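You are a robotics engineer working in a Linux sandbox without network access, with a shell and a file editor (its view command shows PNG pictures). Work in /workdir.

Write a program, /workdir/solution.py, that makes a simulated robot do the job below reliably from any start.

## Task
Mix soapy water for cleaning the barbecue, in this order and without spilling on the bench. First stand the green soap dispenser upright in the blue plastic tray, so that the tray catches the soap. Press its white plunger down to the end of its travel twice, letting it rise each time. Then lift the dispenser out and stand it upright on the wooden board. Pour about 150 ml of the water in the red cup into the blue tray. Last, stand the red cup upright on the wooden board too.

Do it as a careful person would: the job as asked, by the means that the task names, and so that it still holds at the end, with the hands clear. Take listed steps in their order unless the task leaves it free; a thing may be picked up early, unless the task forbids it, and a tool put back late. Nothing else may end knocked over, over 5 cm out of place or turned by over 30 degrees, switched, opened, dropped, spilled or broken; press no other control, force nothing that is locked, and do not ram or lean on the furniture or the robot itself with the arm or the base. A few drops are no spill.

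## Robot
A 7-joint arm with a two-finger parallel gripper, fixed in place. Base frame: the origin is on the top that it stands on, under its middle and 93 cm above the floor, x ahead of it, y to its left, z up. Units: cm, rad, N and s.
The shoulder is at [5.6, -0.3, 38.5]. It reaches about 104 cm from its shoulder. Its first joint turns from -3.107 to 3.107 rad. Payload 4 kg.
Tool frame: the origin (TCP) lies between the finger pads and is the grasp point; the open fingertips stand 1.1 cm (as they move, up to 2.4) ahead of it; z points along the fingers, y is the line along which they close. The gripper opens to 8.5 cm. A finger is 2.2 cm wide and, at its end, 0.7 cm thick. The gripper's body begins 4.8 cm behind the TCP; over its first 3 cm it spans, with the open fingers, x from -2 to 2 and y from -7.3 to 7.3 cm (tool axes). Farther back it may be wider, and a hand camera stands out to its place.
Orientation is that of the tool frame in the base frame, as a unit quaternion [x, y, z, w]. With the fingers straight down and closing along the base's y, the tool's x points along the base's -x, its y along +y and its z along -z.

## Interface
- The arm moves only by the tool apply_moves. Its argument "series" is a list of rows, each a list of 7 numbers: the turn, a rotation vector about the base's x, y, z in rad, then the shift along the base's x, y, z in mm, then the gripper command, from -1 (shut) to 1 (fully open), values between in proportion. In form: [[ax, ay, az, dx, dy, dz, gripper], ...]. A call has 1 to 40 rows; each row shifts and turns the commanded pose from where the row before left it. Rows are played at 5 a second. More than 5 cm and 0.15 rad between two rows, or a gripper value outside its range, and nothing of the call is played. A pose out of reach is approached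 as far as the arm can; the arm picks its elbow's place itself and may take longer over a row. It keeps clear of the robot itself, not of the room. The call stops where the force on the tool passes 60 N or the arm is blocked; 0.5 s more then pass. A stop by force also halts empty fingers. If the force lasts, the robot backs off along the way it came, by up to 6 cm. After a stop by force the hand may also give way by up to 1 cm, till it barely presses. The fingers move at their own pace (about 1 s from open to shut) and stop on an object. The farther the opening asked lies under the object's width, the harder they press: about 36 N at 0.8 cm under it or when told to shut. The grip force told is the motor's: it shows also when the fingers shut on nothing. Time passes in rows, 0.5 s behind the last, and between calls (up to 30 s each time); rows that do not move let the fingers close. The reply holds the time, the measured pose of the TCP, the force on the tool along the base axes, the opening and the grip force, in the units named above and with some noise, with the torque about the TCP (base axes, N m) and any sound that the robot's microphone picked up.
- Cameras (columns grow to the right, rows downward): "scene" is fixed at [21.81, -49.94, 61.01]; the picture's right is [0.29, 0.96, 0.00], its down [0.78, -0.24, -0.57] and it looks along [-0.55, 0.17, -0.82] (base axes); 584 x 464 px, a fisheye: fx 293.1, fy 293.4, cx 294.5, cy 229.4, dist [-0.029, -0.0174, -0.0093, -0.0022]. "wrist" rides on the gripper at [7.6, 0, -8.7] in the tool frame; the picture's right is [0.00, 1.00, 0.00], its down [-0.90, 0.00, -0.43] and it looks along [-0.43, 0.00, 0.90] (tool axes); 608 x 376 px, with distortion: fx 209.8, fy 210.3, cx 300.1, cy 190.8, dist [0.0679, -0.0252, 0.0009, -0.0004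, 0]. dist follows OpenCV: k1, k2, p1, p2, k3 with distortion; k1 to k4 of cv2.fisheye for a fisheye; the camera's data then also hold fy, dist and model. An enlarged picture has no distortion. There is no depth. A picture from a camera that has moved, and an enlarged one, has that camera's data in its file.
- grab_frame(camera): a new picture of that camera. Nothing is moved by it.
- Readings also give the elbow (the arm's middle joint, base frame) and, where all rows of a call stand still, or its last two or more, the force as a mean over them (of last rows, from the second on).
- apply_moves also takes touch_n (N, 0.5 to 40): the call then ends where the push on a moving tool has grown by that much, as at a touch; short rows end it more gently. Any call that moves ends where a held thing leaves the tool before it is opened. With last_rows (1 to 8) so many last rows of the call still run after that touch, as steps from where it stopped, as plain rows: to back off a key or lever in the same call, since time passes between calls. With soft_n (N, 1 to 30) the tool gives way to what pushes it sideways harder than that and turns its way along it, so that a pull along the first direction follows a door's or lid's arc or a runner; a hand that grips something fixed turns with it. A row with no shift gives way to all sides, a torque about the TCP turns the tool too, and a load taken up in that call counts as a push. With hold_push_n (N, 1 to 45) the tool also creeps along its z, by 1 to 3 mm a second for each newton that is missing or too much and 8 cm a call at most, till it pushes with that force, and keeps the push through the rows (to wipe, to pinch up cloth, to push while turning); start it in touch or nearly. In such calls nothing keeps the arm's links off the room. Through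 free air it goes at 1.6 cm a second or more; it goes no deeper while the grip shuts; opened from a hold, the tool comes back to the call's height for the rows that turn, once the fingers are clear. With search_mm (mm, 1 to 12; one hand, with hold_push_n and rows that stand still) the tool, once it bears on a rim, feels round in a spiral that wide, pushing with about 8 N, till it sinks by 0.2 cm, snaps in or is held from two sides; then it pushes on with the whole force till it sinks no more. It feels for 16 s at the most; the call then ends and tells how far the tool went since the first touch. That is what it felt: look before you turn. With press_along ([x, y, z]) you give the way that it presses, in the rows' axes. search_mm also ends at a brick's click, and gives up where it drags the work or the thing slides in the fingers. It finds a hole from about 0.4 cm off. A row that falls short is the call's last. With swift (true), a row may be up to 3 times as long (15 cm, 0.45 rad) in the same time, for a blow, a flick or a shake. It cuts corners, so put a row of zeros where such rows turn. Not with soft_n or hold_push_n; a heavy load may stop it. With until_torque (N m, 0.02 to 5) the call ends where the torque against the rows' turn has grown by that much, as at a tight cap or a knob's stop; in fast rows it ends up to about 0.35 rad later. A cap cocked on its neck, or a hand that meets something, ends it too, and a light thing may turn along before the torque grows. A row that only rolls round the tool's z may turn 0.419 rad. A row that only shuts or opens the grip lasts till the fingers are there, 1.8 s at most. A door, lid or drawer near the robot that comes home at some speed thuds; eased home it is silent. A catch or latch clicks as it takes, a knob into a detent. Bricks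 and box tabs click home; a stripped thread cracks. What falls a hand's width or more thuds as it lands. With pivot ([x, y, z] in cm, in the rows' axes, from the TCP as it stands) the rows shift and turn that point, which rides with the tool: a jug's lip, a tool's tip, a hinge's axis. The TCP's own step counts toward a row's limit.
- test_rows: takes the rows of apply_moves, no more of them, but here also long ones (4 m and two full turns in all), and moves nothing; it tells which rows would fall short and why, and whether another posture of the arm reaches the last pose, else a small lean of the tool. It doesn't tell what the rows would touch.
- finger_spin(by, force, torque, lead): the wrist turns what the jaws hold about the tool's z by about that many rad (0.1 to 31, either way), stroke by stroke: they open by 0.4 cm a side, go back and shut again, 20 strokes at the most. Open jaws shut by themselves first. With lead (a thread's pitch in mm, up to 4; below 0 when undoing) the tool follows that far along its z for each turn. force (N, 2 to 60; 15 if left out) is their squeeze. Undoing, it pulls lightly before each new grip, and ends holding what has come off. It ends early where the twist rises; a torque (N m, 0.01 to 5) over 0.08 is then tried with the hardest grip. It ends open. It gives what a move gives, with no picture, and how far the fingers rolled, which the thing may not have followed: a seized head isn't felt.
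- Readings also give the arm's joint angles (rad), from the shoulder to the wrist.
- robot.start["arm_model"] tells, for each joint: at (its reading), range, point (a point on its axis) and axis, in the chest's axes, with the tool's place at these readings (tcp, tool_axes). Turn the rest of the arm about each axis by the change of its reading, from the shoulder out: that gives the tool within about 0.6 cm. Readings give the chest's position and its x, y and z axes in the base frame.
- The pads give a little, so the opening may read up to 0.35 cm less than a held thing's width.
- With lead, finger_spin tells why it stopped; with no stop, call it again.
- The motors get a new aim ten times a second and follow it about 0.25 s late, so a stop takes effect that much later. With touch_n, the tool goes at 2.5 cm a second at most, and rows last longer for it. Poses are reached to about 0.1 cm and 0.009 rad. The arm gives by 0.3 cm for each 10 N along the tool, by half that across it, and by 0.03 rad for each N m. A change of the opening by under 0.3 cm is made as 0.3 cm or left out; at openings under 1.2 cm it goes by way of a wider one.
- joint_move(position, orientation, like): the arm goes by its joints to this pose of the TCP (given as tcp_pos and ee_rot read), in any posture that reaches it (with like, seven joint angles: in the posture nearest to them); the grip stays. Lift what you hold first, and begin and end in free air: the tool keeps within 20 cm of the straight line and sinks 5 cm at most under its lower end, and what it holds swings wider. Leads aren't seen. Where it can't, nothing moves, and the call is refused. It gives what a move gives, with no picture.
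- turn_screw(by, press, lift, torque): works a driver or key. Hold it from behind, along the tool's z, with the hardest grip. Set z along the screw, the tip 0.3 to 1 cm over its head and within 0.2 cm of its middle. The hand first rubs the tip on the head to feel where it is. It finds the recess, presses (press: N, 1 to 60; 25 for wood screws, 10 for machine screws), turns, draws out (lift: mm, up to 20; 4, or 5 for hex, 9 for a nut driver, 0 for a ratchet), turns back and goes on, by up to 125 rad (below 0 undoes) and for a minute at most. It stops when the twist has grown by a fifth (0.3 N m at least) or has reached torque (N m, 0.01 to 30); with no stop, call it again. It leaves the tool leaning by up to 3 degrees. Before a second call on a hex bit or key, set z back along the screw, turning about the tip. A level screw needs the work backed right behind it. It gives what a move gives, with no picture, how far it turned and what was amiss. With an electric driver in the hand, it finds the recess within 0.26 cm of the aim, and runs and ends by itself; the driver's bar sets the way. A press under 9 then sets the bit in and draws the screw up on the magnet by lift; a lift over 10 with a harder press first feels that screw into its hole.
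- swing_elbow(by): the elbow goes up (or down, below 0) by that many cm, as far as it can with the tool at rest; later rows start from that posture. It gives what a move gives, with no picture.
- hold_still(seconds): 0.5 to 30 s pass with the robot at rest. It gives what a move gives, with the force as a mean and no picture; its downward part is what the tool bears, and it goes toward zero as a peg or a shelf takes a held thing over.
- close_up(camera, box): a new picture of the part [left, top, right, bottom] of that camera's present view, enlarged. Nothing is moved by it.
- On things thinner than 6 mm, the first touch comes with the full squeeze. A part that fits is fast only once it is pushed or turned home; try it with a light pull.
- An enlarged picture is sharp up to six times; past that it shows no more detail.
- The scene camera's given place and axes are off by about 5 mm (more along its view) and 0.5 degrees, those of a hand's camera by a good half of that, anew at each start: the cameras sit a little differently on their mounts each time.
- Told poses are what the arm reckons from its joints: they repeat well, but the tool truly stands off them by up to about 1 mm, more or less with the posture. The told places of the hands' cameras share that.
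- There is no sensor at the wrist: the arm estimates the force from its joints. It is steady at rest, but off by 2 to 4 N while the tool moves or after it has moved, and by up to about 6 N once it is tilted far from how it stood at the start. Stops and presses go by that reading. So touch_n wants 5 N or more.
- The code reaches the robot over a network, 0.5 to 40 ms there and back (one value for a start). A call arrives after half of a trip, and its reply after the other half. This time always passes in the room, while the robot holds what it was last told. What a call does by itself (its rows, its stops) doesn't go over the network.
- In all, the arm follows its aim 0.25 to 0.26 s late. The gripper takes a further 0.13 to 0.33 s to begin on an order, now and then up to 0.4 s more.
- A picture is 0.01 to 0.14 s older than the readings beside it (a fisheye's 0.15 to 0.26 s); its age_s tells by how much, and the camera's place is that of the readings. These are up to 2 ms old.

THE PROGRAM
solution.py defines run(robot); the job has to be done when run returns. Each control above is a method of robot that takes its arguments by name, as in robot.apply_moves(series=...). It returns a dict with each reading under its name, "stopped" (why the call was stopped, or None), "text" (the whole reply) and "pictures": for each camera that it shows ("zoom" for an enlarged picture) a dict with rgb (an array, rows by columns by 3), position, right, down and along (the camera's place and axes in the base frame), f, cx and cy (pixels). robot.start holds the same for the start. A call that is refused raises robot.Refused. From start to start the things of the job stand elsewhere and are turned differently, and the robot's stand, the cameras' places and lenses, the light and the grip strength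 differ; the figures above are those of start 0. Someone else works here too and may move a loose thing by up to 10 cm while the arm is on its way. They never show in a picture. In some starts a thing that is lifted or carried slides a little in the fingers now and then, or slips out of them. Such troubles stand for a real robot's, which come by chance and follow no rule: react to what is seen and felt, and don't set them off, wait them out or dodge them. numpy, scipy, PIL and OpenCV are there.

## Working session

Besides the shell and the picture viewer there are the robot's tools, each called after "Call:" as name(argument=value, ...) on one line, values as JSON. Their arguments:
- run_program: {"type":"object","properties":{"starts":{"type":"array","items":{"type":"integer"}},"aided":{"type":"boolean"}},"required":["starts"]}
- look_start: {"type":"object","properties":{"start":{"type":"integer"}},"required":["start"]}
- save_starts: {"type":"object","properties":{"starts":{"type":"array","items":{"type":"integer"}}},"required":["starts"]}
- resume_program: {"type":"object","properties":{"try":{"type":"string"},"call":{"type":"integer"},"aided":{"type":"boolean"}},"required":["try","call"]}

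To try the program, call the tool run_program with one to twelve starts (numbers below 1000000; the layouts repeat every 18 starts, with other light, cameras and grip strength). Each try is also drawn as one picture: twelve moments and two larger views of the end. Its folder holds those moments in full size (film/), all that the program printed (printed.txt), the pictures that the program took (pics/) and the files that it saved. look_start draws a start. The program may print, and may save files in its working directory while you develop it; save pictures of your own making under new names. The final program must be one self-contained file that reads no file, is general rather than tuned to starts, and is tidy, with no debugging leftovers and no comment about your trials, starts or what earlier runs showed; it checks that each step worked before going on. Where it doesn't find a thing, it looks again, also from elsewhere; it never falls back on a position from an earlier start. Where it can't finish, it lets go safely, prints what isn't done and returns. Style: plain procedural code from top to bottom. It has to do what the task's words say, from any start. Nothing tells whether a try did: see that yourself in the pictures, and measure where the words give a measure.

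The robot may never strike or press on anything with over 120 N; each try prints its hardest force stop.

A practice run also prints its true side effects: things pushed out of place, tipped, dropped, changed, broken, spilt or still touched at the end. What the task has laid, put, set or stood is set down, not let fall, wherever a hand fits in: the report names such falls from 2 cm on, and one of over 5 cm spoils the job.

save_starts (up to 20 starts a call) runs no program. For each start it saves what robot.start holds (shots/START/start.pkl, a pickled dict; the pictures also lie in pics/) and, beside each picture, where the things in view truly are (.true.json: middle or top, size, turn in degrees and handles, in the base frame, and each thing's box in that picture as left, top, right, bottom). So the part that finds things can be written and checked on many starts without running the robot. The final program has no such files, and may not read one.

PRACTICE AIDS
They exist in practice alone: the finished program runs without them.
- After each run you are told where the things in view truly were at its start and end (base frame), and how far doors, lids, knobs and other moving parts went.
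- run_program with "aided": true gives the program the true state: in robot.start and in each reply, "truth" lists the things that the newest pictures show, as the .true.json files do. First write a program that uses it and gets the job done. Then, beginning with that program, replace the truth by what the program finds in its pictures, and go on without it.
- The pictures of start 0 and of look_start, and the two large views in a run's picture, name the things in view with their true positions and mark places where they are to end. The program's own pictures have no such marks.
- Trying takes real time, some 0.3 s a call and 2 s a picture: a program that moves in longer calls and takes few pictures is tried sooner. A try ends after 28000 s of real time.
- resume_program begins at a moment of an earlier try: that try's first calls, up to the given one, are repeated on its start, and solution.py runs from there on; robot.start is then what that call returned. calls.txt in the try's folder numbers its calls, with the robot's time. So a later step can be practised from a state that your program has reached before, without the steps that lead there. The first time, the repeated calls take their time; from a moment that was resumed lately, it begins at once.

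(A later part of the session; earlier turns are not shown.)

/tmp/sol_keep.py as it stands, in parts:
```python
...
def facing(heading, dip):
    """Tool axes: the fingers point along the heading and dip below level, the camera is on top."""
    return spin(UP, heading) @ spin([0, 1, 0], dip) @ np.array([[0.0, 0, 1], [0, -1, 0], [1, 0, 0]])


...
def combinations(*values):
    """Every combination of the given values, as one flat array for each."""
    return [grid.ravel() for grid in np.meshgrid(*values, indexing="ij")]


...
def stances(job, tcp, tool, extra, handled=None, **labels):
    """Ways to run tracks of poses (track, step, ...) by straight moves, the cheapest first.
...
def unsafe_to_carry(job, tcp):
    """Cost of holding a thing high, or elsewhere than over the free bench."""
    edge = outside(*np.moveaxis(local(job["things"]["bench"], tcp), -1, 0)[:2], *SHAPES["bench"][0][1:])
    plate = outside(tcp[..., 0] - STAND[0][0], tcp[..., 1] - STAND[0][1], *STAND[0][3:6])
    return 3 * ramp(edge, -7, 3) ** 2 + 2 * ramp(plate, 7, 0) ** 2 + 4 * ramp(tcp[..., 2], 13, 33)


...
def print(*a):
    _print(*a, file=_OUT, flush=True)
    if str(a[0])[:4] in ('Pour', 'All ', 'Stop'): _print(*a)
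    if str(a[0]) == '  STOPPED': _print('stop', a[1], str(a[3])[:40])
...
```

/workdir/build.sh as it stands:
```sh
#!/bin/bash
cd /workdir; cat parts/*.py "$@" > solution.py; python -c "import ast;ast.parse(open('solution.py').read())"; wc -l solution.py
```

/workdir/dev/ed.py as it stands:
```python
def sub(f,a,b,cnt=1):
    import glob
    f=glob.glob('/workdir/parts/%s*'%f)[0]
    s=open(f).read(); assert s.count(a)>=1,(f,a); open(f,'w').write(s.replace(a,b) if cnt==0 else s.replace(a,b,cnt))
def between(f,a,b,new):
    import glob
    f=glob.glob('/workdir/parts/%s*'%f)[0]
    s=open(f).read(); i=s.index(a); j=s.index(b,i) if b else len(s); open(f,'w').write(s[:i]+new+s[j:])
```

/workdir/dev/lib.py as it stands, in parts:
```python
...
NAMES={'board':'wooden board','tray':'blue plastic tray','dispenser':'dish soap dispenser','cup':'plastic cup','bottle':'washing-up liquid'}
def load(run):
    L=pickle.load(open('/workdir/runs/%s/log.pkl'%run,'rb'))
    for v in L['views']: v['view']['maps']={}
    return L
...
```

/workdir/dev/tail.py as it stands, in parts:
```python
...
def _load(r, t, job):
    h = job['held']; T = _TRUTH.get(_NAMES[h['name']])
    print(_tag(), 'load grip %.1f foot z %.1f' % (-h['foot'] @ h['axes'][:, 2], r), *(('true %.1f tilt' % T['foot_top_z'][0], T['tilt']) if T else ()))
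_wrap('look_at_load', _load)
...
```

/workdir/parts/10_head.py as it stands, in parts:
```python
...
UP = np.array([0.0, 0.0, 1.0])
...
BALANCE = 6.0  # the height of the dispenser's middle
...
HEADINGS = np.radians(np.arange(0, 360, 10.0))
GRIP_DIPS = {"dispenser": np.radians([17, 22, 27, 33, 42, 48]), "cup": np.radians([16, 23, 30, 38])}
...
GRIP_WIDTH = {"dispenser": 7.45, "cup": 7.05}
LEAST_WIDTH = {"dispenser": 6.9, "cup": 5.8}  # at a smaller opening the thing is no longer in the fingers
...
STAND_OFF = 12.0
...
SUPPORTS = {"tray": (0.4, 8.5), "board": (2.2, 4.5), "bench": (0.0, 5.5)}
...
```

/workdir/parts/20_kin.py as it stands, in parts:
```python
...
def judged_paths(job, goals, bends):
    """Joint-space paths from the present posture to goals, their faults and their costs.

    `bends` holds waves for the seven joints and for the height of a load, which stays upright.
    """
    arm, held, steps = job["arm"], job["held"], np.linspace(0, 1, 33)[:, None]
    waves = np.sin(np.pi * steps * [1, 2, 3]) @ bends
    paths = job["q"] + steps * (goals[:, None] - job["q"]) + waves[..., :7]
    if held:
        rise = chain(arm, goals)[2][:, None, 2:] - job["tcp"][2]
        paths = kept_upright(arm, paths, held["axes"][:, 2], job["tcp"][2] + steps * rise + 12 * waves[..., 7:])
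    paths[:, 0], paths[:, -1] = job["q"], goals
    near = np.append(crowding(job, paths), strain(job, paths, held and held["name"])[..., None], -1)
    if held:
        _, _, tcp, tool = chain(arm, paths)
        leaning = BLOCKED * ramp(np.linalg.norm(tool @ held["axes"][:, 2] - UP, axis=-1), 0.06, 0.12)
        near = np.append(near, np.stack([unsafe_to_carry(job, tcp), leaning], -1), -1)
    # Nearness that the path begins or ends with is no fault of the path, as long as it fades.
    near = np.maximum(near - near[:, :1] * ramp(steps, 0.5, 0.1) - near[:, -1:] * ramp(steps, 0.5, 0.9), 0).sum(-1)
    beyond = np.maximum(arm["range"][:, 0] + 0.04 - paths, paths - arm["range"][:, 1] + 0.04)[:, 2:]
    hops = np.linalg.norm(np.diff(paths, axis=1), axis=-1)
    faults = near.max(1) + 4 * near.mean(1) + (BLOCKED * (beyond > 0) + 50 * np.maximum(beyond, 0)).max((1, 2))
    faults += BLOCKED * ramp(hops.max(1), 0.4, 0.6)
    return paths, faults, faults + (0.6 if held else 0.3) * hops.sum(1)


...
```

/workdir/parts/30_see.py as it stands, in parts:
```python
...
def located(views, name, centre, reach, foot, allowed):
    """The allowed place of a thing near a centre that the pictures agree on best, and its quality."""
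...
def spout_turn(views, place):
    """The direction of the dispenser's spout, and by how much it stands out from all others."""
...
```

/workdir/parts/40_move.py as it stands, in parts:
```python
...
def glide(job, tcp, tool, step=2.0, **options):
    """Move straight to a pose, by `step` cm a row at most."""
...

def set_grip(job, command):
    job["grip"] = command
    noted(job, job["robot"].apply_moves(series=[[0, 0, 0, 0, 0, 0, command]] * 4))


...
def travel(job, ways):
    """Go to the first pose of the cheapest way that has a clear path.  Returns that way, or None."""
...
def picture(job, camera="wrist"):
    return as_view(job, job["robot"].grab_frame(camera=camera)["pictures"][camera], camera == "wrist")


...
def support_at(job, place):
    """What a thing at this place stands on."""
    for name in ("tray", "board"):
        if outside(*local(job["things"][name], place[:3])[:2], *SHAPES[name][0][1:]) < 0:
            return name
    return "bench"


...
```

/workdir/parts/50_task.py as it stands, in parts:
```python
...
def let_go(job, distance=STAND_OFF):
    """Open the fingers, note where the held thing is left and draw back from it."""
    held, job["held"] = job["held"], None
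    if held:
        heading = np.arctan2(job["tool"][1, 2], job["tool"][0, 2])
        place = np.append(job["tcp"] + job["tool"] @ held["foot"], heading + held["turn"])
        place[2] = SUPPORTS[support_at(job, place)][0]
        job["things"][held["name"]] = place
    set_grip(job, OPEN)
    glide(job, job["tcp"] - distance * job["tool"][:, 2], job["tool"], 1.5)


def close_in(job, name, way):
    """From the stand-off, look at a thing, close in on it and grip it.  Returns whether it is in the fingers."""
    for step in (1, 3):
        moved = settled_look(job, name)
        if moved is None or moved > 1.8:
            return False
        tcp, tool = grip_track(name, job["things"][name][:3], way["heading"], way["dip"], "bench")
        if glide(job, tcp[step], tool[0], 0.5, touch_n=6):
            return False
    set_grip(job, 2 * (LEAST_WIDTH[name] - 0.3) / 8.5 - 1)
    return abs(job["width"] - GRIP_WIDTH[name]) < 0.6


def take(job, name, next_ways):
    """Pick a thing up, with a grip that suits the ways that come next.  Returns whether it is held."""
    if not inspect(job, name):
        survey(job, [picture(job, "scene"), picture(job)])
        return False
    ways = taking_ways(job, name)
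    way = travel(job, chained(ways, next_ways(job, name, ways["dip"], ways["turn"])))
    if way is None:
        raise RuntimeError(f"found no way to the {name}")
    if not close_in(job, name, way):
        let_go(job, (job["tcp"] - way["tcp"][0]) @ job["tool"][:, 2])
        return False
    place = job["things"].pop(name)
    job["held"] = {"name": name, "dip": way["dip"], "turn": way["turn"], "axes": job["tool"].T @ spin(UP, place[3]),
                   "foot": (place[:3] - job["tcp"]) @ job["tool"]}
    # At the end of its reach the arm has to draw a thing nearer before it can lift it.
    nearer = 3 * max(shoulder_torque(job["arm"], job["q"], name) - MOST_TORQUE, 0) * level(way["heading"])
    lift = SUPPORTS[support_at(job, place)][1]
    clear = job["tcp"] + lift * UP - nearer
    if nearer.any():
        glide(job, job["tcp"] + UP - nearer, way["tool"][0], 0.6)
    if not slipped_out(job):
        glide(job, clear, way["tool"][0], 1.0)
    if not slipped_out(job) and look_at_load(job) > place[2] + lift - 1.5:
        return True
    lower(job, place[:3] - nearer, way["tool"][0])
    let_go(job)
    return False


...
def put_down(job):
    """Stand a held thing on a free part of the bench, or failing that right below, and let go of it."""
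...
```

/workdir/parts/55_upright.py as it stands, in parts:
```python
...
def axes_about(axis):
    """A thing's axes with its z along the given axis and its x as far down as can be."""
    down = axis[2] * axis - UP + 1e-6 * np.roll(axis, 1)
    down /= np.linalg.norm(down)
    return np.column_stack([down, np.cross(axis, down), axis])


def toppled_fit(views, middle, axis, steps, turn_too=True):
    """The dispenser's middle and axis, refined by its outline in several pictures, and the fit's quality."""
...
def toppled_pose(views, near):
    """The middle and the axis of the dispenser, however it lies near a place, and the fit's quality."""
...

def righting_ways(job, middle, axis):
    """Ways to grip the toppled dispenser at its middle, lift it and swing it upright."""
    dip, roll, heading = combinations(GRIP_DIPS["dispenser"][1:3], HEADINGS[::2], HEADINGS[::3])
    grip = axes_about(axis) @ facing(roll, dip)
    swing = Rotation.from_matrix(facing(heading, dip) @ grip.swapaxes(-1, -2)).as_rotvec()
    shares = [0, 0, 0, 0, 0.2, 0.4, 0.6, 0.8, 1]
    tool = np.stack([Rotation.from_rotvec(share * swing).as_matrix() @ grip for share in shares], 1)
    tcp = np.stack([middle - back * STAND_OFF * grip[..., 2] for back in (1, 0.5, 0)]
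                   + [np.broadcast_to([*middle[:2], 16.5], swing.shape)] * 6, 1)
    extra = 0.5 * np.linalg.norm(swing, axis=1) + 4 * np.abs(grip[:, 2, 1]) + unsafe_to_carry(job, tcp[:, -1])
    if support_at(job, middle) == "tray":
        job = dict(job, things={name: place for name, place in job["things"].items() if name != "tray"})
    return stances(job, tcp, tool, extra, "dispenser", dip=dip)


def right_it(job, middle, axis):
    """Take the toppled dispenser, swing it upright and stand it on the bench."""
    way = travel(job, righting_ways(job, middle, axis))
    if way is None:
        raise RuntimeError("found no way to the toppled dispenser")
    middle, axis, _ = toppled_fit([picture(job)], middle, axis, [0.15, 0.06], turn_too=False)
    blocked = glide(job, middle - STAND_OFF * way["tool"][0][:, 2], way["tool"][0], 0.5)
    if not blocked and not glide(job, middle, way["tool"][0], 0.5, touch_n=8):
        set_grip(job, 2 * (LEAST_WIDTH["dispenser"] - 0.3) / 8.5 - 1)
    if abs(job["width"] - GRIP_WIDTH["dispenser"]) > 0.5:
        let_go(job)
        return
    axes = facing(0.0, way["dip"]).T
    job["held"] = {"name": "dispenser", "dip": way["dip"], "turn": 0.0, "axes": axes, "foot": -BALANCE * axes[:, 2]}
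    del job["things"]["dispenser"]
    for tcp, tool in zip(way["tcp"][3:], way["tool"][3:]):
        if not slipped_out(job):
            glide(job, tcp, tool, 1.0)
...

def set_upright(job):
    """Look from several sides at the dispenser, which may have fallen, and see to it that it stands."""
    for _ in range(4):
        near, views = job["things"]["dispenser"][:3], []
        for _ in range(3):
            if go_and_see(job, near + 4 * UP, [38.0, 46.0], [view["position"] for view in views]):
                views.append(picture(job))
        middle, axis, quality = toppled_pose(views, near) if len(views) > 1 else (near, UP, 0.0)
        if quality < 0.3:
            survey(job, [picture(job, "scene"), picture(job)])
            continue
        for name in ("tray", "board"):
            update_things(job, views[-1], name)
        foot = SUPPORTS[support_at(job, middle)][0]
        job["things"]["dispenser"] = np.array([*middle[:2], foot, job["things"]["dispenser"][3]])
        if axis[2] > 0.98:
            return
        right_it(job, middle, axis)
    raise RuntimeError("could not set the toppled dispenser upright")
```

```bash
cd /workdir/dev && python - <<'E'
from ed import *
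between('55','def righting_ways','def set_upright','''def righting_ways(job, middle, axis):
    """Ways to grip the toppled dispenser at its middle, with the hand camera toward its head, and to lift it."""
    dip, roll = combinations(GRIP_DIPS["dispenser"][:4], HEADINGS)
    tool = (axes_about(axis) @ facing(roll, dip))[:, None]
    back, up = np.array([[1, 0.5, 0, 0], [0, 0, 0, 12]])[..., None]
    tcp = middle - STAND_OFF * back * tool[..., 2] + up * UP
    if support_at(job, middle) == "tray":
        job = dict(job, things={name: place for name, place in job["things"].items() if name != "tray"})
    return stances(job, tcp, tool, 4 * np.abs(tool[:, 0, 2, 1]) + 3 * np.abs(dip - 0.45), "dispenser", dip=dip)


def right_it(job, middle, axis):
    """Take the toppled dispenser, swing it upright and stand it on the bench."""
    way = travel(job, righting_ways(job, middle, axis))
    if way is None:
        raise RuntimeError("found no way to the toppled dispenser")
    middle, axis, _ = toppled_fit([picture(job)], middle, axis, [0.15, 0.06], turn_too=False)
    tool = way["tool"][0]
    if not glide(job, middle - STAND_OFF * tool[:, 2], tool, 0.5) and not glide(job, middle, tool, 0.5, touch_n=8):
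        set_grip(job, squeeze("dispenser"))
    if abs(job["width"] - GRIP_WIDTH["dispenser"]) > 0.5:
        let_go(job)
        return
    axes = facing(0.0, way["dip"]).T
    job["held"] = {"name": "dispenser", "dip": way["dip"], "turn": 0.0, "axes": axes, "foot": -BALANCE * axes[:, 2],
                   "upright": False}
    del job["things"]["dispenser"]
    glide(job, way["tcp"][-1], tool, 1.0)
    put_down(job)


''')
sub('50','''    set_grip(job, 2 * (LEAST_WIDTH[name] - 0.3) / 8.5 - 1)''','''    set_grip(job, squeeze(name))''')
sub('40','''def set_grip(''','''def squeeze(name):
    """The gripper command that holds a thing firmly."""
    return 2 * (LEAST_WIDTH[name] - 0.3) / 8.5 - 1


def set_grip(''')
sub('50','''"foot": (place[:3] - job["tcp"]) @ job["tool"]}''','''"foot": (place[:3] - job["tcp"]) @ job["tool"], "upright": True}''')
sub('20','''    if held:
        rise =''','''    if held and held["upright"]:
        rise =''')
sub('20','''np.stack([unsafe_to_carry(job, tcp), leaning], -1)''','''np.stack([unsafe_to_carry(job, tcp), leaning * held["upright"]], -1)''')
sub('20','''the height of a load, which stays upright.''','''the height of a load; an upright load stays upright.''')
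E
cat topple.py; cd ..; ./build.sh dev/tail.py dev/topple.py
```

```text
# dev: drop the dispenser on purpose once, to practise the recovery
_carry = carry; _done = []
def carry(job, support, next_ways):
    if _done: return _carry(job, support, next_ways)
    _done.append(1)
    rng = np.random.default_rng(int(1000 * abs(job['tcp'][0])))
    kind = KIND if KIND is not None else rng.choice([2, 2, 3])
    h = job['held']; th = job['things']
    if kind < 2:
        heading = np.arctan2(job['tool'][1, 2], job['tool'][0, 2]); axis = level(heading + rng.choice([0, np.pi, .7, 2.4]))
        glide(job, job['tcp'] + 0 * UP, spin(axis, 0.75) @ job['tool'], 1.0)
    else:
        name = 'tray' if kind == 2 else 'board'; p = th[name]; L, W = SHAPES[name][-1][1:3]
        sx, sy, heading = combinations([-.3, 0, .3], [-1, 1], HEADINGS)
        foot = p[:3] + np.column_stack([sx * L, sy * (W + (rng.uniform(-1.5, 1.5) if kind == 2 else 1.0)), 0 * sx + 8.0]) @ spin(UP, p[3]).T
        tool = facing(heading, h['dip']); tcp = foot - tool @ h['foot']
        travel(job, stances(job, tcp[:, None], tool[:, None], 3 * unsafe_to_carry(job, tcp)))
    print(_tag(), 'DROP kind', kind)
    set_grip(job, OPEN); job['width'] = 6.0
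    let_go(job, 8.0)
    return None
def pump(job): raise RuntimeError('test over')
KIND = None
1508 solution.py
```

Call:
run_program(starts=[10,12,16,4,8,9,1,17], aided=true)

```text
start 10: the program ran to its end; ended at 246 s after 157 calls; force stops 0; side effects: none; picture: runs/028_start10/film.png
truly, at the start (base frame, cm): dish soap dispenser middle [47.9, 0.1, 6.6], turned 166.0 degrees; blue plastic tray middle [49.1, 24.6, 2.8], turned 89.0 degrees; dish soap pump middle [48.2, 1.3, 16.5], slid to -0.0 (shut 0.0, open 1.3); wooden board middle [82.8, 11.6, 1.1], turned 140.0 degrees; plastic cup middle [32.8, 29.9, 5.0], turned -69.0 degrees
truly, at the end (base frame, cm): dish soap dispenser middle [49.2, 21.6, 7.0], turned 177.0 degrees; blue plastic tray middle [49.1, 24.6, 2.8], turned 89.0 degrees; dish soap pump middle [49.3, 22.8, 16.9], slid to -0.0 (shut 0.0, open 1.3); wooden board middle [82.8, 11.6, 1.1], turned 140.0 degrees; plastic cup middle [32.8, 29.9, 5.0], turned -69.0 degrees
truly, parts that move: dish soap pump slides from 0 (shut) to 13 (open) mm: -0 at the start, -0 to -0 on the way, -0 at the end
Stopped: test over. Not done: press its plunger twice; stand the dispenser on the board; pour the water into the tray; stand the cup on the board.

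start 12: the program ran to its end; ended at 147 s after 97 calls; force stops 0; side effects: soap bottle tipped; soap bottle on the floor; soap bottle was dropped, not set down; picture: runs/028_start12/film.png
truly, at the start (base frame, cm): dish soap dispenser middle [98.8, 14.6, 6.6], turned 11.0 degrees; blue plastic tray middle [68.8, 10.6, 2.8], turned -91.0 degrees; dish soap pump middle [99.0, 13.4, 16.5], slid to -0.0 (shut 0.0, open 1.3); wooden board middle [34.0, -3.0, 1.1], turned 56.0 degrees; plastic cup middle [104.2, -9.8, 5.0], turned -20.0 degrees
truly, at the end (base frame, cm): blue plastic tray middle [66.2, 10.6, 2.8], turned -86.0 degrees; wooden board middle [34.0, -3.0, 1.1], turned 56.0 degrees; plastic cup middle [104.2, -9.8, 5.0], turned -20.0 degrees
truly, parts that move: dish soap pump slides from 0 (shut) to 13 (open) mm: -0 at the start, -0 to -0 on the way, -0 at the end
Stopped: did not find the dispenser. Not done: stand the dispenser in the tray; press its plunger twice; stand the dispenser on the board; pour the water into the tray; stand the cup on the board.

start 16: the program ran to its end; ended at 182 s after 111 calls; force stops 0; side effects: none; picture: runs/028_start16/film.png
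truly, at the start (base frame, cm): dish soap dispenser middle [46.2, -18.0, 6.6], turned -17.0 degrees; blue plastic tray middle [49.8, -41.8, 2.8], turned 126.0 degrees; dish soap pump middle [45.8, -19.2, 16.5], slid to -0.0 (shut 0.0, open 1.3); wooden board middle [76.9, -69.3, 1.1], turned 161.0 degrees; plastic cup middle [25.7, -21.3, 5.0], turned -45.0 degrees
truly, at the end (base frame, cm): dish soap dispenser middle [48.1, -39.5, 7.0], turned 49.0 degrees; blue plastic tray middle [49.8, -41.8, 2.8], turned 126.0 degrees; dish soap pump middle [49.0, -40.3, 16.9], slid to -0.0 (shut 0.0, open 1.3); wooden board middle [76.9, -69.3, 1.1], turned 161.0 degrees; plastic cup middle [25.7, -21.3, 5.0], turned -45.0 degrees
truly, parts that move: dish soap pump slides from 0 (shut) to 13 (open) mm: -0 at the start, -0 to -0 on the way, -0 at the end; top bench drawer slides from 0 (shut) to 330 (open) mm: 0 at the start, 0 to 0 on the way, 0 at the end
Stopped: test over. Not done: press its plunger twice; stand the dispenser on the board; pour the water into the tray; stand the cup on the board.

start 4: the program ran to its end; ended at 188 s after 121 calls; force stops 0; side effects: none; picture: runs/028_start4/film.png
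truly, at the start (base frame, cm): dish soap dispenser middle [24.2, 18.8, 6.6], turned -44.0 degrees; blue plastic tray middle [28.1, 53.3, 2.8], turned -38.0 degrees; dish soap pump middle [23.3, 17.9, 16.5], slid to -0.0 (shut 0.0, open 1.3); wooden board middle [57.6, 72.7, 1.1], turned -88.0 degrees; plastic cup middle [20.0, 40.0, 5.0], turned -8.0 degrees
truly, at the end (base frame, cm): dish soap dispenser middle [26.0, 55.5, 7.0], turned 39.0 degrees; blue plastic tray middle [28.1, 53.3, 2.8], turned -38.0 degrees; dish soap pump middle [26.8, 54.6, 16.9], slid to -0.0 (shut 0.0, open 1.3); wooden board middle [57.6, 72.7, 1.1], turned -88.0 degrees; plastic cup middle [20.0, 40.0, 5.0], turned -8.0 degrees
truly, parts that move: dish soap pump slides from 0 (shut) to 13 (open) mm: -0 at the start, -0 to -0 on the way, -0 at the end
stop 31 the held thing left the tool; the comman
stop 77 the held thing left the tool; the comman
Stopped: test over. Not done: press its plunger twice; stand the dispenser on the board; pour the water into the tray; stand the cup on the board.

start 8: the program ran to its end; ended at 146 s after 91 calls; force stops 0; side effects: soap bottle tipped; blue tray was pushed out of place; dish soap dispenser was let fall 4 cm into its place; picture: runs/028_start8/film.png
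truly, at the start (base frame, cm): dish soap dispenser middle [26.9, 21.1, 6.6], turned 90.0 degrees; blue plastic tray middle [45.9, 25.1, 2.8], turned 134.0 degrees; dish soap pump middle [28.1, 21.1, 16.5], slid to -0.0 (shut 0.0, open 1.3); wooden board middle [84.1, 22.6, 1.1], turned 34.0 degrees; plastic cup middle [23.9, 32.3, 5.0], turned -36.0 degrees
truly, at the end (base frame, cm): dish soap dispenser middle [38.6, 24.4, 3.7], turned 51.0 degrees; blue plastic tray middle [51.1, 29.6, 2.8], turned 144.0 degrees; dish soap pump middle [31.4, 31.3, 4.5], slid to -0.0 (shut 0.0, open 1.3); wooden board middle [84.1, 22.6, 1.1], turned 34.0 degrees; plastic cup middle [23.9, 32.3, 5.0], turned -36.0 degrees
truly, parts that move: dish soap pump slides from 0 (shut) to 13 (open) mm: -0 at the start, -0 to -0 on the way, -0 at the end
Stopped: found no way to the toppled dispenser. Not done: stand the dispenser in the tray; press its plunger twice; stand the dispenser on the board; pour the water into the tray; stand the cup on the board.

start 9: the program ran to its end; ended at 113 s after 72 calls; force stops 0; side effects: soap bottle tipped; picture: runs/028_start9/film.png
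truly, at the start (base frame, cm): dish soap dispenser middle [0.6, 33.3, 6.6], turned 52.0 degrees; blue plastic tray middle [28.0, 19.1, 2.8], turned -100.0 degrees; dish soap pump middle [1.6, 32.5, 16.5], slid to -0.0 (shut 0.0, open 1.3); wooden board middle [21.2, -37.8, 1.1], turned 70.0 degrees; plastic cup middle [14.9, 49.5, 5.0], turned 111.0 degrees
truly, at the end (base frame, cm): dish soap dispenser middle [8.7, 25.7, 3.8], turned 81.0 degrees; blue plastic tray middle [28.0, 19.1, 2.8], turned -100.0 degrees; dish soap pump middle [-1.2, 26.5, 4.5], slid to -0.0 (shut 0.0, open 1.3); wooden board middle [21.2, -37.8, 1.1], turned 70.0 degrees; plastic cup middle [14.9, 49.5, 5.0], turned 111.0 degrees
truly, parts that move: dish soap pump slides from 0 (shut) to 13 (open) mm: -0 at the start, -0 to -0 on the way, -0 at the end
Stopped: found no way to the toppled dispenser. Not done: stand the dispenser in the tray; press its plunger twice; stand the dispenser on the board; pour the water into the tray; stand the cup on the board.

start 1: the program ran to its end; ended at 157 s after 101 calls; force stops 0; side effects: soap bottle tipped; soap bottle on the floor; picture: runs/028_start1/film.png
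truly, at the start (base frame, cm): dish soap dispenser middle [21.1, 31.6, 6.6], turned 127.0 degrees; blue plastic tray middle [25.2, 53.4, 2.8], turned -124.0 degrees; dish soap pump middle [22.1, 32.4, 16.5], slid to -0.0 (shut 0.0, open 1.3); wooden board middle [64.8, 69.2, 1.1], turned 18.0 degrees; plastic cup middle [5.1, 36.8, 5.0], turned 118.0 degrees; washing-up liquid middle [-18.3, 17.0, 11.3], turned 135.0 degrees
truly, at the end (base frame, cm): blue plastic tray middle [25.2, 53.4, 2.8], turned -124.0 degrees; wooden board middle [64.8, 69.2, 1.1], turned 18.0 degrees; plastic cup middle [5.1, 36.8, 5.0], turned 118.0 degrees
truly, parts that move: dish soap pump slides from 0 (shut) to 13 (open) mm: -0 at the start, -0 to 2.7 on the way, -0 at the end
stop 1 the arm was blocked (forearm on the robo
Stopped: did not find the dispenser. Not done: stand the dispenser in the tray; press its plunger twice; stand the dispenser on the board; pour the water into the tray; stand the cup on the board.

start 17: the program ran to its end; ended at 379 s after 236 calls; force stops 0; side effects: none; picture: runs/028_start17/film.png
truly, at the start (base frame, cm): dish soap dispenser middle [90.1, 2.2, 6.6], turned 119.0 degrees; blue plastic tray middle [55.3, 10.4, 2.8], turned -179.0 degrees; dish soap pump middle [91.2, 2.8, 16.5], slid to -0.0 (shut 0.0, open 1.3); wooden board middle [27.8, -10.5, 1.1], turned -80.0 degrees; plastic cup middle [95.5, -13.7, 5.0], turned 130.0 degrees
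truly, at the end (base frame, cm): dish soap dispenser middle [58.4, 10.1, 7.0], turned -103.0 degrees; blue plastic tray middle [55.3, 10.4, 2.8], turned -179.0 degrees; dish soap pump middle [57.2, 10.3, 16.9], slid to -0.0 (shut 0.0, open 1.3); wooden board middle [27.8, -10.5, 1.1], turned -80.0 degrees; plastic cup middle [95.5, -13.7, 5.0], turned 130.0 degrees
truly, parts that move: dish soap pump slides from 0 (shut) to 13 (open) mm: -0 at the start, -0 to -0 on the way, -0 at the end
stop 133 the held thing left the tool; the comman
stop 181 the held thing left the tool; the comman
Stopped: test over. Not done: press its plunger twice; stand the dispenser on the board; pour the water into the tray; stand the cup on the board.
```

```bash
cd /workdir && for s in 10 12 16 8 9 1 17; do echo "== $s"; grep -E "DROP|toppled|load|STOPPED|lower|set_upright|stances|None tcp" runs/028_start$s/debug.txt | grep -v let_go | sed -E 's/\[ *([0-9]+) +[0-9.]+s\]/\1/; s/load grip/g/; s/foot z/z/; s/  +/ /g; s/ q \[.*//' | cut -c1-125 | awk '/DROP/{f=1} f' | head -14; done
```

```text
== 10
64 DROP kind 2
 toppled [49.35 18.82 6.86] [-0.34 0.12 0.93] q0.55 2.6s true [48.3, 19.5, 7.0] 0 pump [48.9, 20.6, 16.9]
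 toppled [48.55 19.88 6.48] [ 0.04 -0.08 1. ] q0.52 2.5s true [48.6, 19.8, 7.0] 0 pump [49.2, 20.9, 16.9]
110 set_upright None
130 g 7.5 z 8.9 true 8.8 tilt 0
139 g 7.5 z 6.4 true 6.3 tilt 0
149 g 7.5 z 8.9 true 8.8 tilt 0
152 lower [] -> True tcp [49.43 21.23 7.99] w 7.49
157 stand ['dispenser', 'tray'] -> None tcp [52.71 11.72 31.86] w 8.51
== 12
42 DROP kind 2
 toppled [74.31 23.52 3.07] [ 0.02 -0.42 0.91] q0.09 2.5s true [82.8, 61.2, -89.2] 90 pump [81.3, 71.0, -89.8]
84 stances n=31 best 8.04 0.0s
== 16
62 DROP kind 3
 toppled [ 73.23 -47.62 6.3 ] [-0.11 0.06 0.99] q0.64 2.5s true [72.8, -47.4, 6.6] 0 pump [73.9, -46.8, 16.5]
77 set_upright None
91 g 7.8 z 5.5 true 5.5 tilt 0
103 g 7.7 z 9.0 true 9.0 tilt 0
106 lower [] -> True tcp [ 48.3 -39.14 8.15] w 7.48
111 stand ['dispenser', 'tray'] -> None tcp [ 51.66 -29.84 31.84] w 8.53
== 8
68 DROP kind 2
 toppled [38.99 24.33 3.75] [-0.78 0.62 0.01] q0.66 2.4s true [38.6, 24.4, 3.7] 90 pump [31.4, 31.3, 4.5]
91 stances n=0 best 50.00 0.0s
91 travel [] -> None tcp [20.34 27.1 27.08] w 8.53
Stopped: found no way to the toppled dispenser. Not done: stand the dispenser in the tray; press its plunger twice; stand the
== 9
41 DROP kind 2
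 toppled [ 9.26 25.54 3.36] [-0.98 0.17 0.09] q0.63 2.6s true [8.7, 25.7, 3.8] 90 pump [-1.2, 26.5, 4.5]
72 stances n=0 best 50.00 0.0s
72 travel [] -> None tcp [25.96 14.34 30.9 ] w 8.48
Stopped: found no way to the toppled dispenser. Not done: stand the dispenser in the tray; press its plunger twice; stand the
== 1
46 DROP kind 3
 toppled [88.37 39.64 10.21] [-0.39 -0.23 0.89] q0.00 2.6s true [47.6, 41.8, -89.2] 90 pump [39.4, 36.3, -89.8]
== 17
39 DROP kind 2
 toppled [54.21 -7.89 3.7 ] [-0.51 -0.85 0.11] q0.66 2.5s true [54.3, -8.3, 3.8] 90 pump [49.8, -17.2, 4.8]
86 g 6.3 z 5.2 true 4.7 tilt 7
91 g 6.3 z 0.2 true -0.2 tilt 6
91 lower [] -> True tcp [ 74.68 -15.46 6.5 ] w 7.48
 toppled [ 74.42 -15.35 5.66] [-0.07 0.02 1. ] q0.63 2.4s true [74.6, -15.4, 6.6] 0 pump [74.5, -14.2, 16.5]
110 set_upright None
128 g 7.7 z 5.4 true 5.4 tilt 0
 STOPPED 133 joint_move the held thing left the tool; the commanded pose is now the measured one clock: 223.2 | tcp_pos: [67.
133 travel [] -> None tcp [67.46 -7.43 12.03] w 6.64
135 carry ['tray'] -> None tcp [59.88 -7.78 14.43] w 8.52
 toppled [67.83 -7.54 5.69] [-0.06 -0.01 1. ] q0.70 2.5s true [68.0, -7.5, 6.6] 0 pump [68.3, -6.3, 16.5]
153 set_upright None
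171 g 7.7 z 5.4 true 5.4 tilt 1
```

```bash
cd /workdir/dev && cat > upr.py <<'E'
from lib import *
import os,re, multiprocessing as mp
def one(run):
    L=load(run); out=[]; txt=open('/workdir/runs/%s/debug.txt'%run).read().split('\n'); n=0
    for k,l in enumerate(txt):
        m=re.match(r'\[ *(\d+)',l)
        if m: n=int(m.group(1))
        if l.startswith('   toppled'):
            vs=[v for v in L['views'] if v['n']<=n+1][-3:]; views=[v['view'] for v in vs]
            T=vs[-1]['truth'].get(NAMES['dispenser']); job={'things':vs[-1]['things']}
            near=job['things']['dispenser'][:3]
            mid,ax,q=toppled_pose(views,near)
            foot=SUPPORTS[support_at(job,mid)][0]
            p,uq=located(views,'dispenser',mid,4,foot,None)
            c=spout_turn(views,p)[1] if p is not None else 0
            out.append('%s n%d tilt %s | q%.2f z%.3f | up q%.2f clar %.2f %s'%(run,n,T and T['tilt'],q,ax[2],uq,c,support_at(job,mid)))
    return out
if __name__=='__main__':
    runs=[r for r in sorted(os.listdir('/workdir/runs')) if r[:3] in sys.argv[1:] and os.path.exists('/workdir/runs/%s/log.pkl'%r)]
    for o in mp.Pool(2).map(one,runs,1):
        if o: print('\n'.join(o))
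E
time OMP_NUM_THREADS=1 python upr.py 023 024 025 026 028
```

```text
multiprocessing.pool.RemoteTraceback: 
"""
Traceback (most recent call last):
  File "/workdir/dev/upr.py", line 14, in one
    p,uq=located(views,'dispenser',mid,4,foot,None)
         ~~~~~~~^^^^^^^^^^^^^^^^^^^^^^^^^^^^^^^^^^^
  File "<string>", line 537, in located
ValueError: The truth value of an array with more than one element is ambiguous. Use a.any() or a.all()
"""

The above exception was the direct cause of the following exception:

Traceback (most recent call last):
  File "/workdir/dev/upr.py", line 20, in <module>
    for o in mp.Pool(2).map(one,runs,1):
             ~~~~~~~~~~~~~~^^^^^^^^^^^^
ValueError: The truth value of an array with more than one element is ambiguous. Use a.any() or a.all()

real	0m28.896s
user	0m51.253s
sys	0m5.207s
```

```bash
cd /workdir/dev && sed -i 's/foot,None)/foot,lambda p:True)/' upr.py && time OMP_NUM_THREADS=1 python upr.py 023 024 025 026 028 | sort -k4,4n | cut -c1-90
```

```text
025_start10 n77 tilt 0 | q0.61 z0.998 | up q0.77 clar 1.26 bench
025_start12 n98 tilt 0 | q0.59 z0.996 | up q0.73 clar 1.12 bench
025_start14 n73 tilt 0 | q0.60 z0.996 | up q0.72 clar 1.00 bench
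025_start16 n146 tilt 0 | q0.69 z0.999 | up q0.78 clar 1.06 bench
025_start17 n113 tilt 0 | q0.75 z0.998 | up q0.88 clar 1.12 bench
025_start17 n137 tilt 0 | q0.52 z1.000 | up q0.67 clar 1.11 bench
025_start17 n180 tilt 0 | q0.60 z1.000 | up q0.76 clar 0.89 bench
025_start4 n135 tilt 0 | q0.54 z0.997 | up q0.77 clar 0.54 bench
025_start4 n52 tilt 0 | q0.62 z1.000 | up q0.84 clar 0.82 bench
025_start4 n91 tilt 0 | q0.65 z0.998 | up q0.85 clar 0.52 bench
025_start8 n56 tilt 0 | q0.59 z0.999 | up q0.75 clar 1.13 bench
025_start9 n112 tilt 0 | q0.49 z0.992 | up q0.66 clar 0.75 bench
026_start305 n51 tilt None | q0.56 z0.994 | up q0.80 clar 1.20 bench
026_start305 n97 tilt None | q0.64 z0.997 | up q0.89 clar 0.87 bench
026_start307 n63 tilt None | q0.57 z0.999 | up q0.80 clar 1.00 bench
026_start309 n52 tilt None | q0.50 z0.996 | up q0.68 clar 1.07 bench
026_start311 n44 tilt None | q0.61 z0.997 | up q0.83 clar 0.75 bench
028_start10 n109 tilt 0 | q0.52 z0.996 | up q0.77 clar 0.87 tray
028_start10 n78 tilt 0 | q0.55 z0.932 | up q0.72 clar 1.16 tray
028_start16 n76 tilt 0 | q0.64 z0.992 | up q0.82 clar 1.33 bench
028_start17 n109 tilt 0 | q0.63 z0.997 | up q0.80 clar 1.12 bench
028_start17 n152 tilt 0 | q0.70 z0.998 | up q0.85 clar 1.21 bench
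028_start17 n199 tilt 0 | q0.68 z1.000 | up q0.72 clar 1.24 bench
028_start4 n52 tilt 0 | q0.62 z0.999 | up q0.84 clar 0.85 bench
028_start4 n90 tilt 0 | q0.77 z1.000 | up q0.85 clar 0.93 bench
028_start8 n41 tilt 0 | q0.69 z0.998 | up q0.86 clar 1.04 bench
025_start12 n52 tilt 81 | q0.52 z0.223 | up q0.32 clar 0.01 bench
025_start10 n120 tilt 90 | q0.70 z0.008 | up q0.50 clar 0.03 bench
025_start16 n101 tilt 90 | q0.66 z-0.048 | up q0.43 clar 0.05 bench
025_start16 n61 tilt 90 | q0.62 z-0.089 | up q0.51 clar 0.01 bench
025_start17 n71 tilt 90 | q0.70 z-0.017 | up q0.47 clar 0.09 bench
025_start9 n64 tilt 90 | q0.63 z0.036 | up q0.44 clar 0.11 bench
028_start1 n64 tilt 90 | q0.00 z0.891 | up q0.00 clar 0.00 bench
028_start12 n60 tilt 90 | q0.09 z0.907 | up q0.17 clar 0.04 bench
028_start17 n63 tilt 90 | q0.66 z0.106 | up q0.34 clar 0.08 bench
028_start8 n90 tilt 90 | q0.66 z0.014 | up q0.33 clar 0.09 tray
028_start9 n71 tilt 90 | q0.63 z0.094 | up q0.41 clar 0.18 bench
real	0m53.686s
user	1m34.629s
sys	0m8.888s
```

```bash
cd /workdir/dev && python - <<'E'
from ed import *
sub('55','''        if axis[2] > 0.98:
            return
''','''        place, quality = located(views, "dispenser", middle, 4, foot, lambda place: True)
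        if axis[2] > 0.98 or (quality > 0.55 and spout_turn(views, place)[1] > 0.4):
            return
''')
E
cd ..; ./build.sh dev/tail.py
```

```text
1485 solution.py
```

Call:
run_program(starts=[312,313,314,315,316,317,318,319,320,321,324,342])

```text
start 312: the program ran to its end; ended at 290 s after 193 calls; force stops 0; side effects: none; picture: runs/029_start312/film.png
truly, at the start (base frame, cm): dish soap dispenser middle [5.7, -24.3, 6.6], turned -68.0 degrees; blue plastic tray middle [8.9, -42.6, 2.8], turned 11.0 degrees; dish soap pump middle [4.6, -24.8, 16.5], slid to -0.0 (shut 0.0, open 1.3); wooden board middle [11.0, -84.4, 1.1], turned -150.0 degrees; plastic cup middle [33.7, 1.1, 5.0], turned -74.0 degrees
truly, at the end (base frame, cm): dish soap dispenser middle [19.7, -79.0, 8.8], turned -11.0 degrees; blue plastic tray middle [8.9, -42.6, 2.8], turned 11.0 degrees; dish soap pump middle [19.5, -80.2, 18.7], slid to -0.0 (shut 0.0, open 1.3); wooden board middle [11.0, -84.4, 1.1], turned -150.0 degrees; plastic cup middle [1.4, -90.3, 7.2], turned 120.0 degrees
truly, parts that move: dish soap pump slides from 0 (shut) to 13 (open) mm: -0 at the start, -0 to 13 on the way, -0 at the end; top bench drawer slides from 0 (shut) to 330 (open) mm: 0 at the start, 0 to 0 on the way, 0 at the end; left grill knob turns from 0 (shut) to 180 (open) degrees: 0 at the start, 0 to 0 on the way, 0 at the end
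Poured about 148 of 201 ml.
All steps are done.

start 313: the program ran to its end; ended at 303 s after 200 calls; force stops 0; side effects: none; picture: runs/029_start313/film.png
truly, at the start (base frame, cm): dish soap dispenser middle [1.9, 49.2, 6.6], turned 119.0 degrees; blue plastic tray middle [28.1, 13.7, 2.8], turned 132.0 degrees; dish soap pump middle [3.0, 49.8, 16.5], slid to -0.0 (shut 0.0, open 1.3); wooden board middle [17.3, -35.9, 1.1], turned 167.0 degrees; plastic cup middle [21.1, 44.0, 5.0], turned -91.0 degrees
truly, at the end (base frame, cm): dish soap dispenser middle [6.3, -33.9, 8.8], turned -81.0 degrees; blue plastic tray middle [28.1, 13.7, 2.8], turned 132.0 degrees; dish soap pump middle [5.1, -34.1, 18.7], slid to -0.0 (shut 0.0, open 1.3); wooden board middle [17.3, -35.9, 1.1], turned 167.0 degrees; plastic cup middle [22.9, -37.1, 7.2], turned 105.0 degrees
truly, parts that move: dish soap pump slides from 0 (shut) to 13 (open) mm: -0 at the start, -0 to 13 on the way, -0 at the end
Poured about 148 of 202 ml.
All steps are done.

start 314: the program ran to its end; ended at 283 s after 186 calls; force stops 0; side effects: none; picture: runs/029_start314/film.png
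truly, at the start (base frame, cm): dish soap dispenser middle [26.9, 21.1, 6.6], turned 90.0 degrees; blue plastic tray middle [45.9, 25.1, 2.8], turned 134.0 degrees; dish soap pump middle [28.1, 21.1, 16.5], slid to -0.0 (shut 0.0, open 1.3); wooden board middle [84.1, 22.6, 1.1], turned 34.0 degrees; plastic cup middle [23.9, 32.3, 5.0], turned -36.0 degrees
truly, at the end (base frame, cm): dish soap dispenser middle [78.5, 12.6, 8.8], turned 6.0 degrees; blue plastic tray middle [45.9, 25.1, 2.8], turned 134.0 degrees; dish soap pump middle [78.6, 11.4, 18.7], slid to -0.0 (shut 0.0, open 1.3); wooden board middle [84.1, 22.6, 1.1], turned 34.0 degrees; plastic cup middle [93.5, 29.3, 7.2], turned -177.0 degrees
truly, parts that move: dish soap pump slides from 0 (shut) to 13 (open) mm: -0 at the start, -0 to 13 on the way, -0 at the end; top bench drawer slides from 0 (shut) to 330 (open) mm: 0 at the start, 0 to 0 on the way, 0 at the end
Poured about 148 of 202 ml.
All steps are done.

start 315: the program ran to its end; ended at 385 s after 263 calls; force stops 0; side effects: none; picture: runs/029_start315/film.png
truly, at the start (base frame, cm): dish soap dispenser middle [0.6, 33.3, 6.6], turned 52.0 degrees; blue plastic tray middle [28.0, 19.1, 2.8], turned -100.0 degrees; dish soap pump middle [1.6, 32.5, 16.5], slid to -0.0 (shut 0.0, open 1.3); wooden board middle [21.2, -37.8, 1.1], turned 70.0 degrees; plastic cup middle [14.9, 49.5, 5.0], turned 111.0 degrees
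truly, at the end (base frame, cm): dish soap dispenser middle [17.3, -48.1, 8.8], turned -110.0 degrees; blue plastic tray middle [28.0, 19.1, 2.8], turned -100.0 degrees; dish soap pump middle [16.2, -47.7, 18.7], slid to -0.0 (shut 0.0, open 1.3); wooden board middle [21.2, -37.8, 1.1], turned 70.0 degrees; plastic cup middle [23.0, -32.9, 7.2], turned -90.0 degrees
truly, parts that move: dish soap pump slides from 0 (shut) to 13 (open) mm: -0 at the start, -0 to 13 on the way, -0 at the end; left grill knob turns from 0 (shut) to 180 (open) degrees: 0 at the start, 0 to 0 on the way, 0 at the end
Poured about 151 of 204 ml.
All steps are done.

start 316: the program ran to its end; ended at 370 s after 244 calls; force stops 0; side effects: none; picture: runs/029_start316/film.png
truly, at the start (base frame, cm): dish soap dispenser middle [47.9, 0.1, 6.6], turned 166.0 degrees; blue plastic tray middle [49.1, 24.6, 2.8], turned 89.0 degrees; dish soap pump middle [48.2, 1.3, 16.5], slid to -0.0 (shut 0.0, open 1.3); wooden board middle [82.8, 11.6, 1.1], turned 140.0 degrees; plastic cup middle [32.8, 29.9, 5.0], turned -69.0 degrees
truly, at the end (base frame, cm): dish soap dispenser middle [87.8, 7.4, 8.8], turned 63.0 degrees; blue plastic tray middle [49.1, 24.6, 2.8], turned 89.0 degrees; dish soap pump middle [88.9, 6.8, 18.7], slid to -0.0 (shut 0.0, open 1.3); wooden board middle [82.8, 11.6, 1.1], turned 140.0 degrees; plastic cup middle [74.3, 18.6, 7.2], turned 128.0 degrees
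truly, parts that move: dish soap pump slides from 0 (shut) to 13 (open) mm: -0 at the start, -0 to 13 on the way, -0 at the end
Poured about 146 of 202 ml.
All steps are done.

start 317: the program ran to its end; ended at 309 s after 200 calls; force stops 0; side effects: none; picture: runs/029_start317/film.png
truly, at the start (base frame, cm): dish soap dispenser middle [23.1, -19.7, 6.6], turned 83.0 degrees; blue plastic tray middle [52.3, -19.0, 2.8], turned 167.0 degrees; dish soap pump middle [24.3, -19.9, 16.5], slid to -0.0 (shut 0.0, open 1.3); wooden board middle [73.5, -58.2, 1.1], turned -108.0 degrees; plastic cup middle [37.2, 6.4, 5.0], turned 88.0 degrees
truly, at the end (base frame, cm): dish soap dispenser middle [66.9, -62.6, 8.8], turned -15.0 degrees; blue plastic tray middle [52.3, -19.0, 2.8], turned 168.0 degrees; dish soap pump middle [66.5, -63.8, 18.7], slid to -0.0 (shut 0.0, open 1.3); wooden board middle [73.5, -58.2, 1.1], turned -108.0 degrees; plastic cup middle [76.4, -47.7, 7.2], turned -64.0 degrees
truly, parts that move: dish soap pump slides from 0 (shut) to 13 (open) mm: -0 at the start, -0 to 13 on the way, -0 at the end; top bench drawer slides from 0 (shut) to 330 (open) mm: 0 at the start, 0 to 0 on the way, 0 at the end
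stop 35 stopped in row 6: the held thing left th
Poured about 157 of 202 ml.
All steps are done.

start 318: the program ran to its end; ended at 286 s after 185 calls; force stops 0; side effects: none; picture: runs/029_start318/film.png
truly, at the start (base frame, cm): dish soap dispenser middle [98.8, 14.6, 6.6], turned 12.0 degrees; blue plastic tray middle [68.8, 10.6, 2.8], turned -91.0 degrees; dish soap pump middle [99.0, 13.4, 16.5], slid to -0.0 (shut 0.0, open 1.3); wooden board middle [34.0, -3.0, 1.1], turned 56.0 degrees; plastic cup middle [104.2, -9.8, 5.0], turned -20.0 degrees
truly, at the end (base frame, cm): dish soap dispenser middle [27.9, -12.2, 8.8], turned -109.0 degrees; blue plastic tray middle [68.8, 10.6, 2.8], turned -92.0 degrees; dish soap pump middle [26.7, -11.8, 18.7], slid to -0.0 (shut 0.0, open 1.3); wooden board middle [34.0, -3.0, 1.1], turned 56.0 degrees; plastic cup middle [40.2, 5.9, 7.2], turned 79.0 degrees
truly, parts that move: dish soap pump slides from 0 (shut) to 13 (open) mm: -0 at the start, -0 to 13 on the way, -0 at the end
Poured about 143 of 200 ml.
All steps are done.

start 319: the program ran to its end; ended at 334 s after 223 calls; force stops 0; side effects: none; picture: runs/029_start319/film.png
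truly, at the start (base frame, cm): dish soap dispenser middle [95.8, 15.3, 6.6], turned 31.0 degrees; blue plastic tray middle [76.9, 3.9, 2.8], turned 127.0 degrees; dish soap pump middle [96.4, 14.2, 16.5], slid to -0.0 (shut 0.0, open 1.3); wooden board middle [31.0, -1.1, 1.1], turned 108.0 degrees; plastic cup middle [99.4, -7.2, 5.0], turned 27.0 degrees
truly, at the end (base frame, cm): dish soap dispenser middle [34.4, -11.7, 8.8], turned -40.0 degrees; blue plastic tray middle [76.9, 3.9, 2.8], turned 127.0 degrees; dish soap pump middle [33.6, -12.7, 18.7], slid to -0.0 (shut 0.0, open 1.3); wooden board middle [31.0, -1.1, 1.1], turned 108.0 degrees; plastic cup middle [27.7, 9.5, 7.2], turned -162.0 degrees
truly, parts that move: dish soap pump slides from 0 (shut) to 13 (open) mm: -0 at the start, -0 to 13 on the way, -0 at the end; top bench drawer slides from 0 (shut) to 330 (open) mm: 0 at the start, 0 to 0 on the way, 0 at the end
stop 27 stopped in row 6: the held thing left th
Poured about 142 of 201 ml.
All steps are done.

start 320: the program ran to its end; ended at 338 s after 224 calls; force stops 0; side effects: none; picture: runs/029_start320/film.png
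truly, at the start (base frame, cm): dish soap dispenser middle [20.2, 34.2, 6.6], turned -167.0 degrees; blue plastic tray middle [28.9, 13.7, 2.8], turned -175.0 degrees; dish soap pump middle [19.9, 35.4, 16.5], slid to -0.0 (shut 0.0, open 1.3); wooden board middle [3.2, -36.3, 1.1], turned 111.0 degrees; plastic cup middle [18.5, 45.7, 5.0], turned 62.0 degrees
truly, at the end (base frame, cm): dish soap dispenser middle [7.1, -46.8, 8.8], turned 32.0 degrees; blue plastic tray middle [28.9, 13.7, 2.8], turned -175.0 degrees; dish soap pump middle [7.8, -47.8, 18.7], slid to -0.0 (shut 0.0, open 1.3); wooden board middle [3.2, -36.3, 1.1], turned 111.0 degrees; plastic cup middle [0.8, -31.4, 7.2], turned -131.0 degrees
truly, parts that move: dish soap pump slides from 0 (shut) to 13 (open) mm: -0 at the start, -0 to 13 on the way, -0 at the end; left grill knob turns from 0 (shut) to 180 (open) degrees: 0 at the start, 0 to 0 on the way, 0 at the end
Poured about 145 of 204 ml.
All steps are done.

start 321: the program ran to its end; ended at 313 s after 200 calls; force stops 0; side effects: none; picture: runs/029_start321/film.png
truly, at the start (base frame, cm): dish soap dispenser middle [58.3, 44.4, 6.6], turned 2.0 degrees; blue plastic tray middle [35.0, 43.9, 2.8], turned -141.0 degrees; dish soap pump middle [58.4, 43.1, 16.5], slid to -0.0 (shut 0.0, open 1.3); wooden board middle [35.5, 7.9, 1.1], turned -139.0 degrees; plastic cup middle [63.5, 55.7, 5.0], turned 73.0 degrees
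truly, at the end (base frame, cm): dish soap dispenser middle [31.6, 4.5, 8.8], turned -78.0 degrees; blue plastic tray middle [35.0, 44.0, 2.8], turned -141.0 degrees; dish soap pump middle [30.4, 4.2, 18.7], slid to -0.0 (shut 0.0, open 1.3); wooden board middle [35.5, 7.9, 1.1], turned -139.0 degrees; plastic cup middle [43.9, 15.0, 7.2], turned 3.0 degrees
truly, parts that move: dish soap pump slides from 0 (shut) to 13 (open) mm: -0 at the start, -0 to 13 on the way, -0 at the end
Poured about 144 of 205 ml.
All steps are done.

start 324: the program ran to its end; ended at 278 s after 176 calls; force stops 0; side effects: soap pump is still touched; picture: runs/029_start324/film.png
truly, at the start (base frame, cm): dish soap dispenser middle [5.4, 32.6, 6.6], turned -31.0 degrees; blue plastic tray middle [25.7, -12.6, 2.8], turned -171.0 degrees; dish soap pump middle [4.8, 31.5, 16.5], slid to -0.0 (shut 0.0, open 1.3); wooden board middle [18.2, -54.5, 1.1], turned -151.0 degrees; plastic cup middle [16.7, 28.0, 5.0], turned 10.0 degrees
truly, at the end (base frame, cm): dish soap dispenser middle [20.7, -32.3, 31.8], turned -158.0 degrees; blue plastic tray middle [25.4, -14.5, 2.8], turned -163.0 degrees; dish soap pump middle [21.5, -37.8, 39.9], slid to -0.0 (shut 0.0, open 1.3); wooden board middle [18.2, -54.5, 1.1], turned -151.0 degrees; plastic cup middle [16.7, 28.0, 5.0], turned 10.0 degrees
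truly, parts that move: dish soap pump slides from 0 (shut) to 13 (open) mm: -0 at the start, -0 to 13 on the way, -0 at the end
stop 115 stopped in row 9: the held thing left th
Stopped: did not find the dispenser. Not done: stand the dispenser on the board; pour the water into the tray; stand the cup on the board.

start 342: the program ran to its end; ended at 308 s after 208 calls; force stops 0; side effects: none; picture: runs/029_start342/film.png
truly, at the start (base frame, cm): dish soap dispenser middle [5.4, 32.6, 6.6], turned -31.0 degrees; blue plastic tray middle [25.7, -12.6, 2.8], turned -171.0 degrees; dish soap pump middle [4.8, 31.5, 16.5], slid to -0.0 (shut 0.0, open 1.3); wooden board middle [18.2, -54.5, 1.1], turned -151.0 degrees; plastic cup middle [16.7, 28.0, 5.0], turned 10.0 degrees
truly, at the end (base frame, cm): dish soap dispenser middle [28.4, -49.6, 8.8], turned 39.0 degrees; blue plastic tray middle [25.7, -12.6, 2.8], turned -171.0 degrees; dish soap pump middle [29.1, -50.5, 18.7], slid to -0.0 (shut 0.0, open 1.3); wooden board middle [18.2, -54.5, 1.1], turned -151.0 degrees; plastic cup middle [13.6, -57.4, 7.2], turned -120.0 degrees
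truly, parts that move: dish soap pump slides from 0 (shut) to 13 (open) mm: -0 at the start, -0 to 13 on the way, -0 at the end; top bench drawer slides from 0 (shut) to 330 (open) mm: 0 at the start, 0 to 0 on the way, 0 at the end
Poured about 150 of 198 ml.
All steps are done.
```

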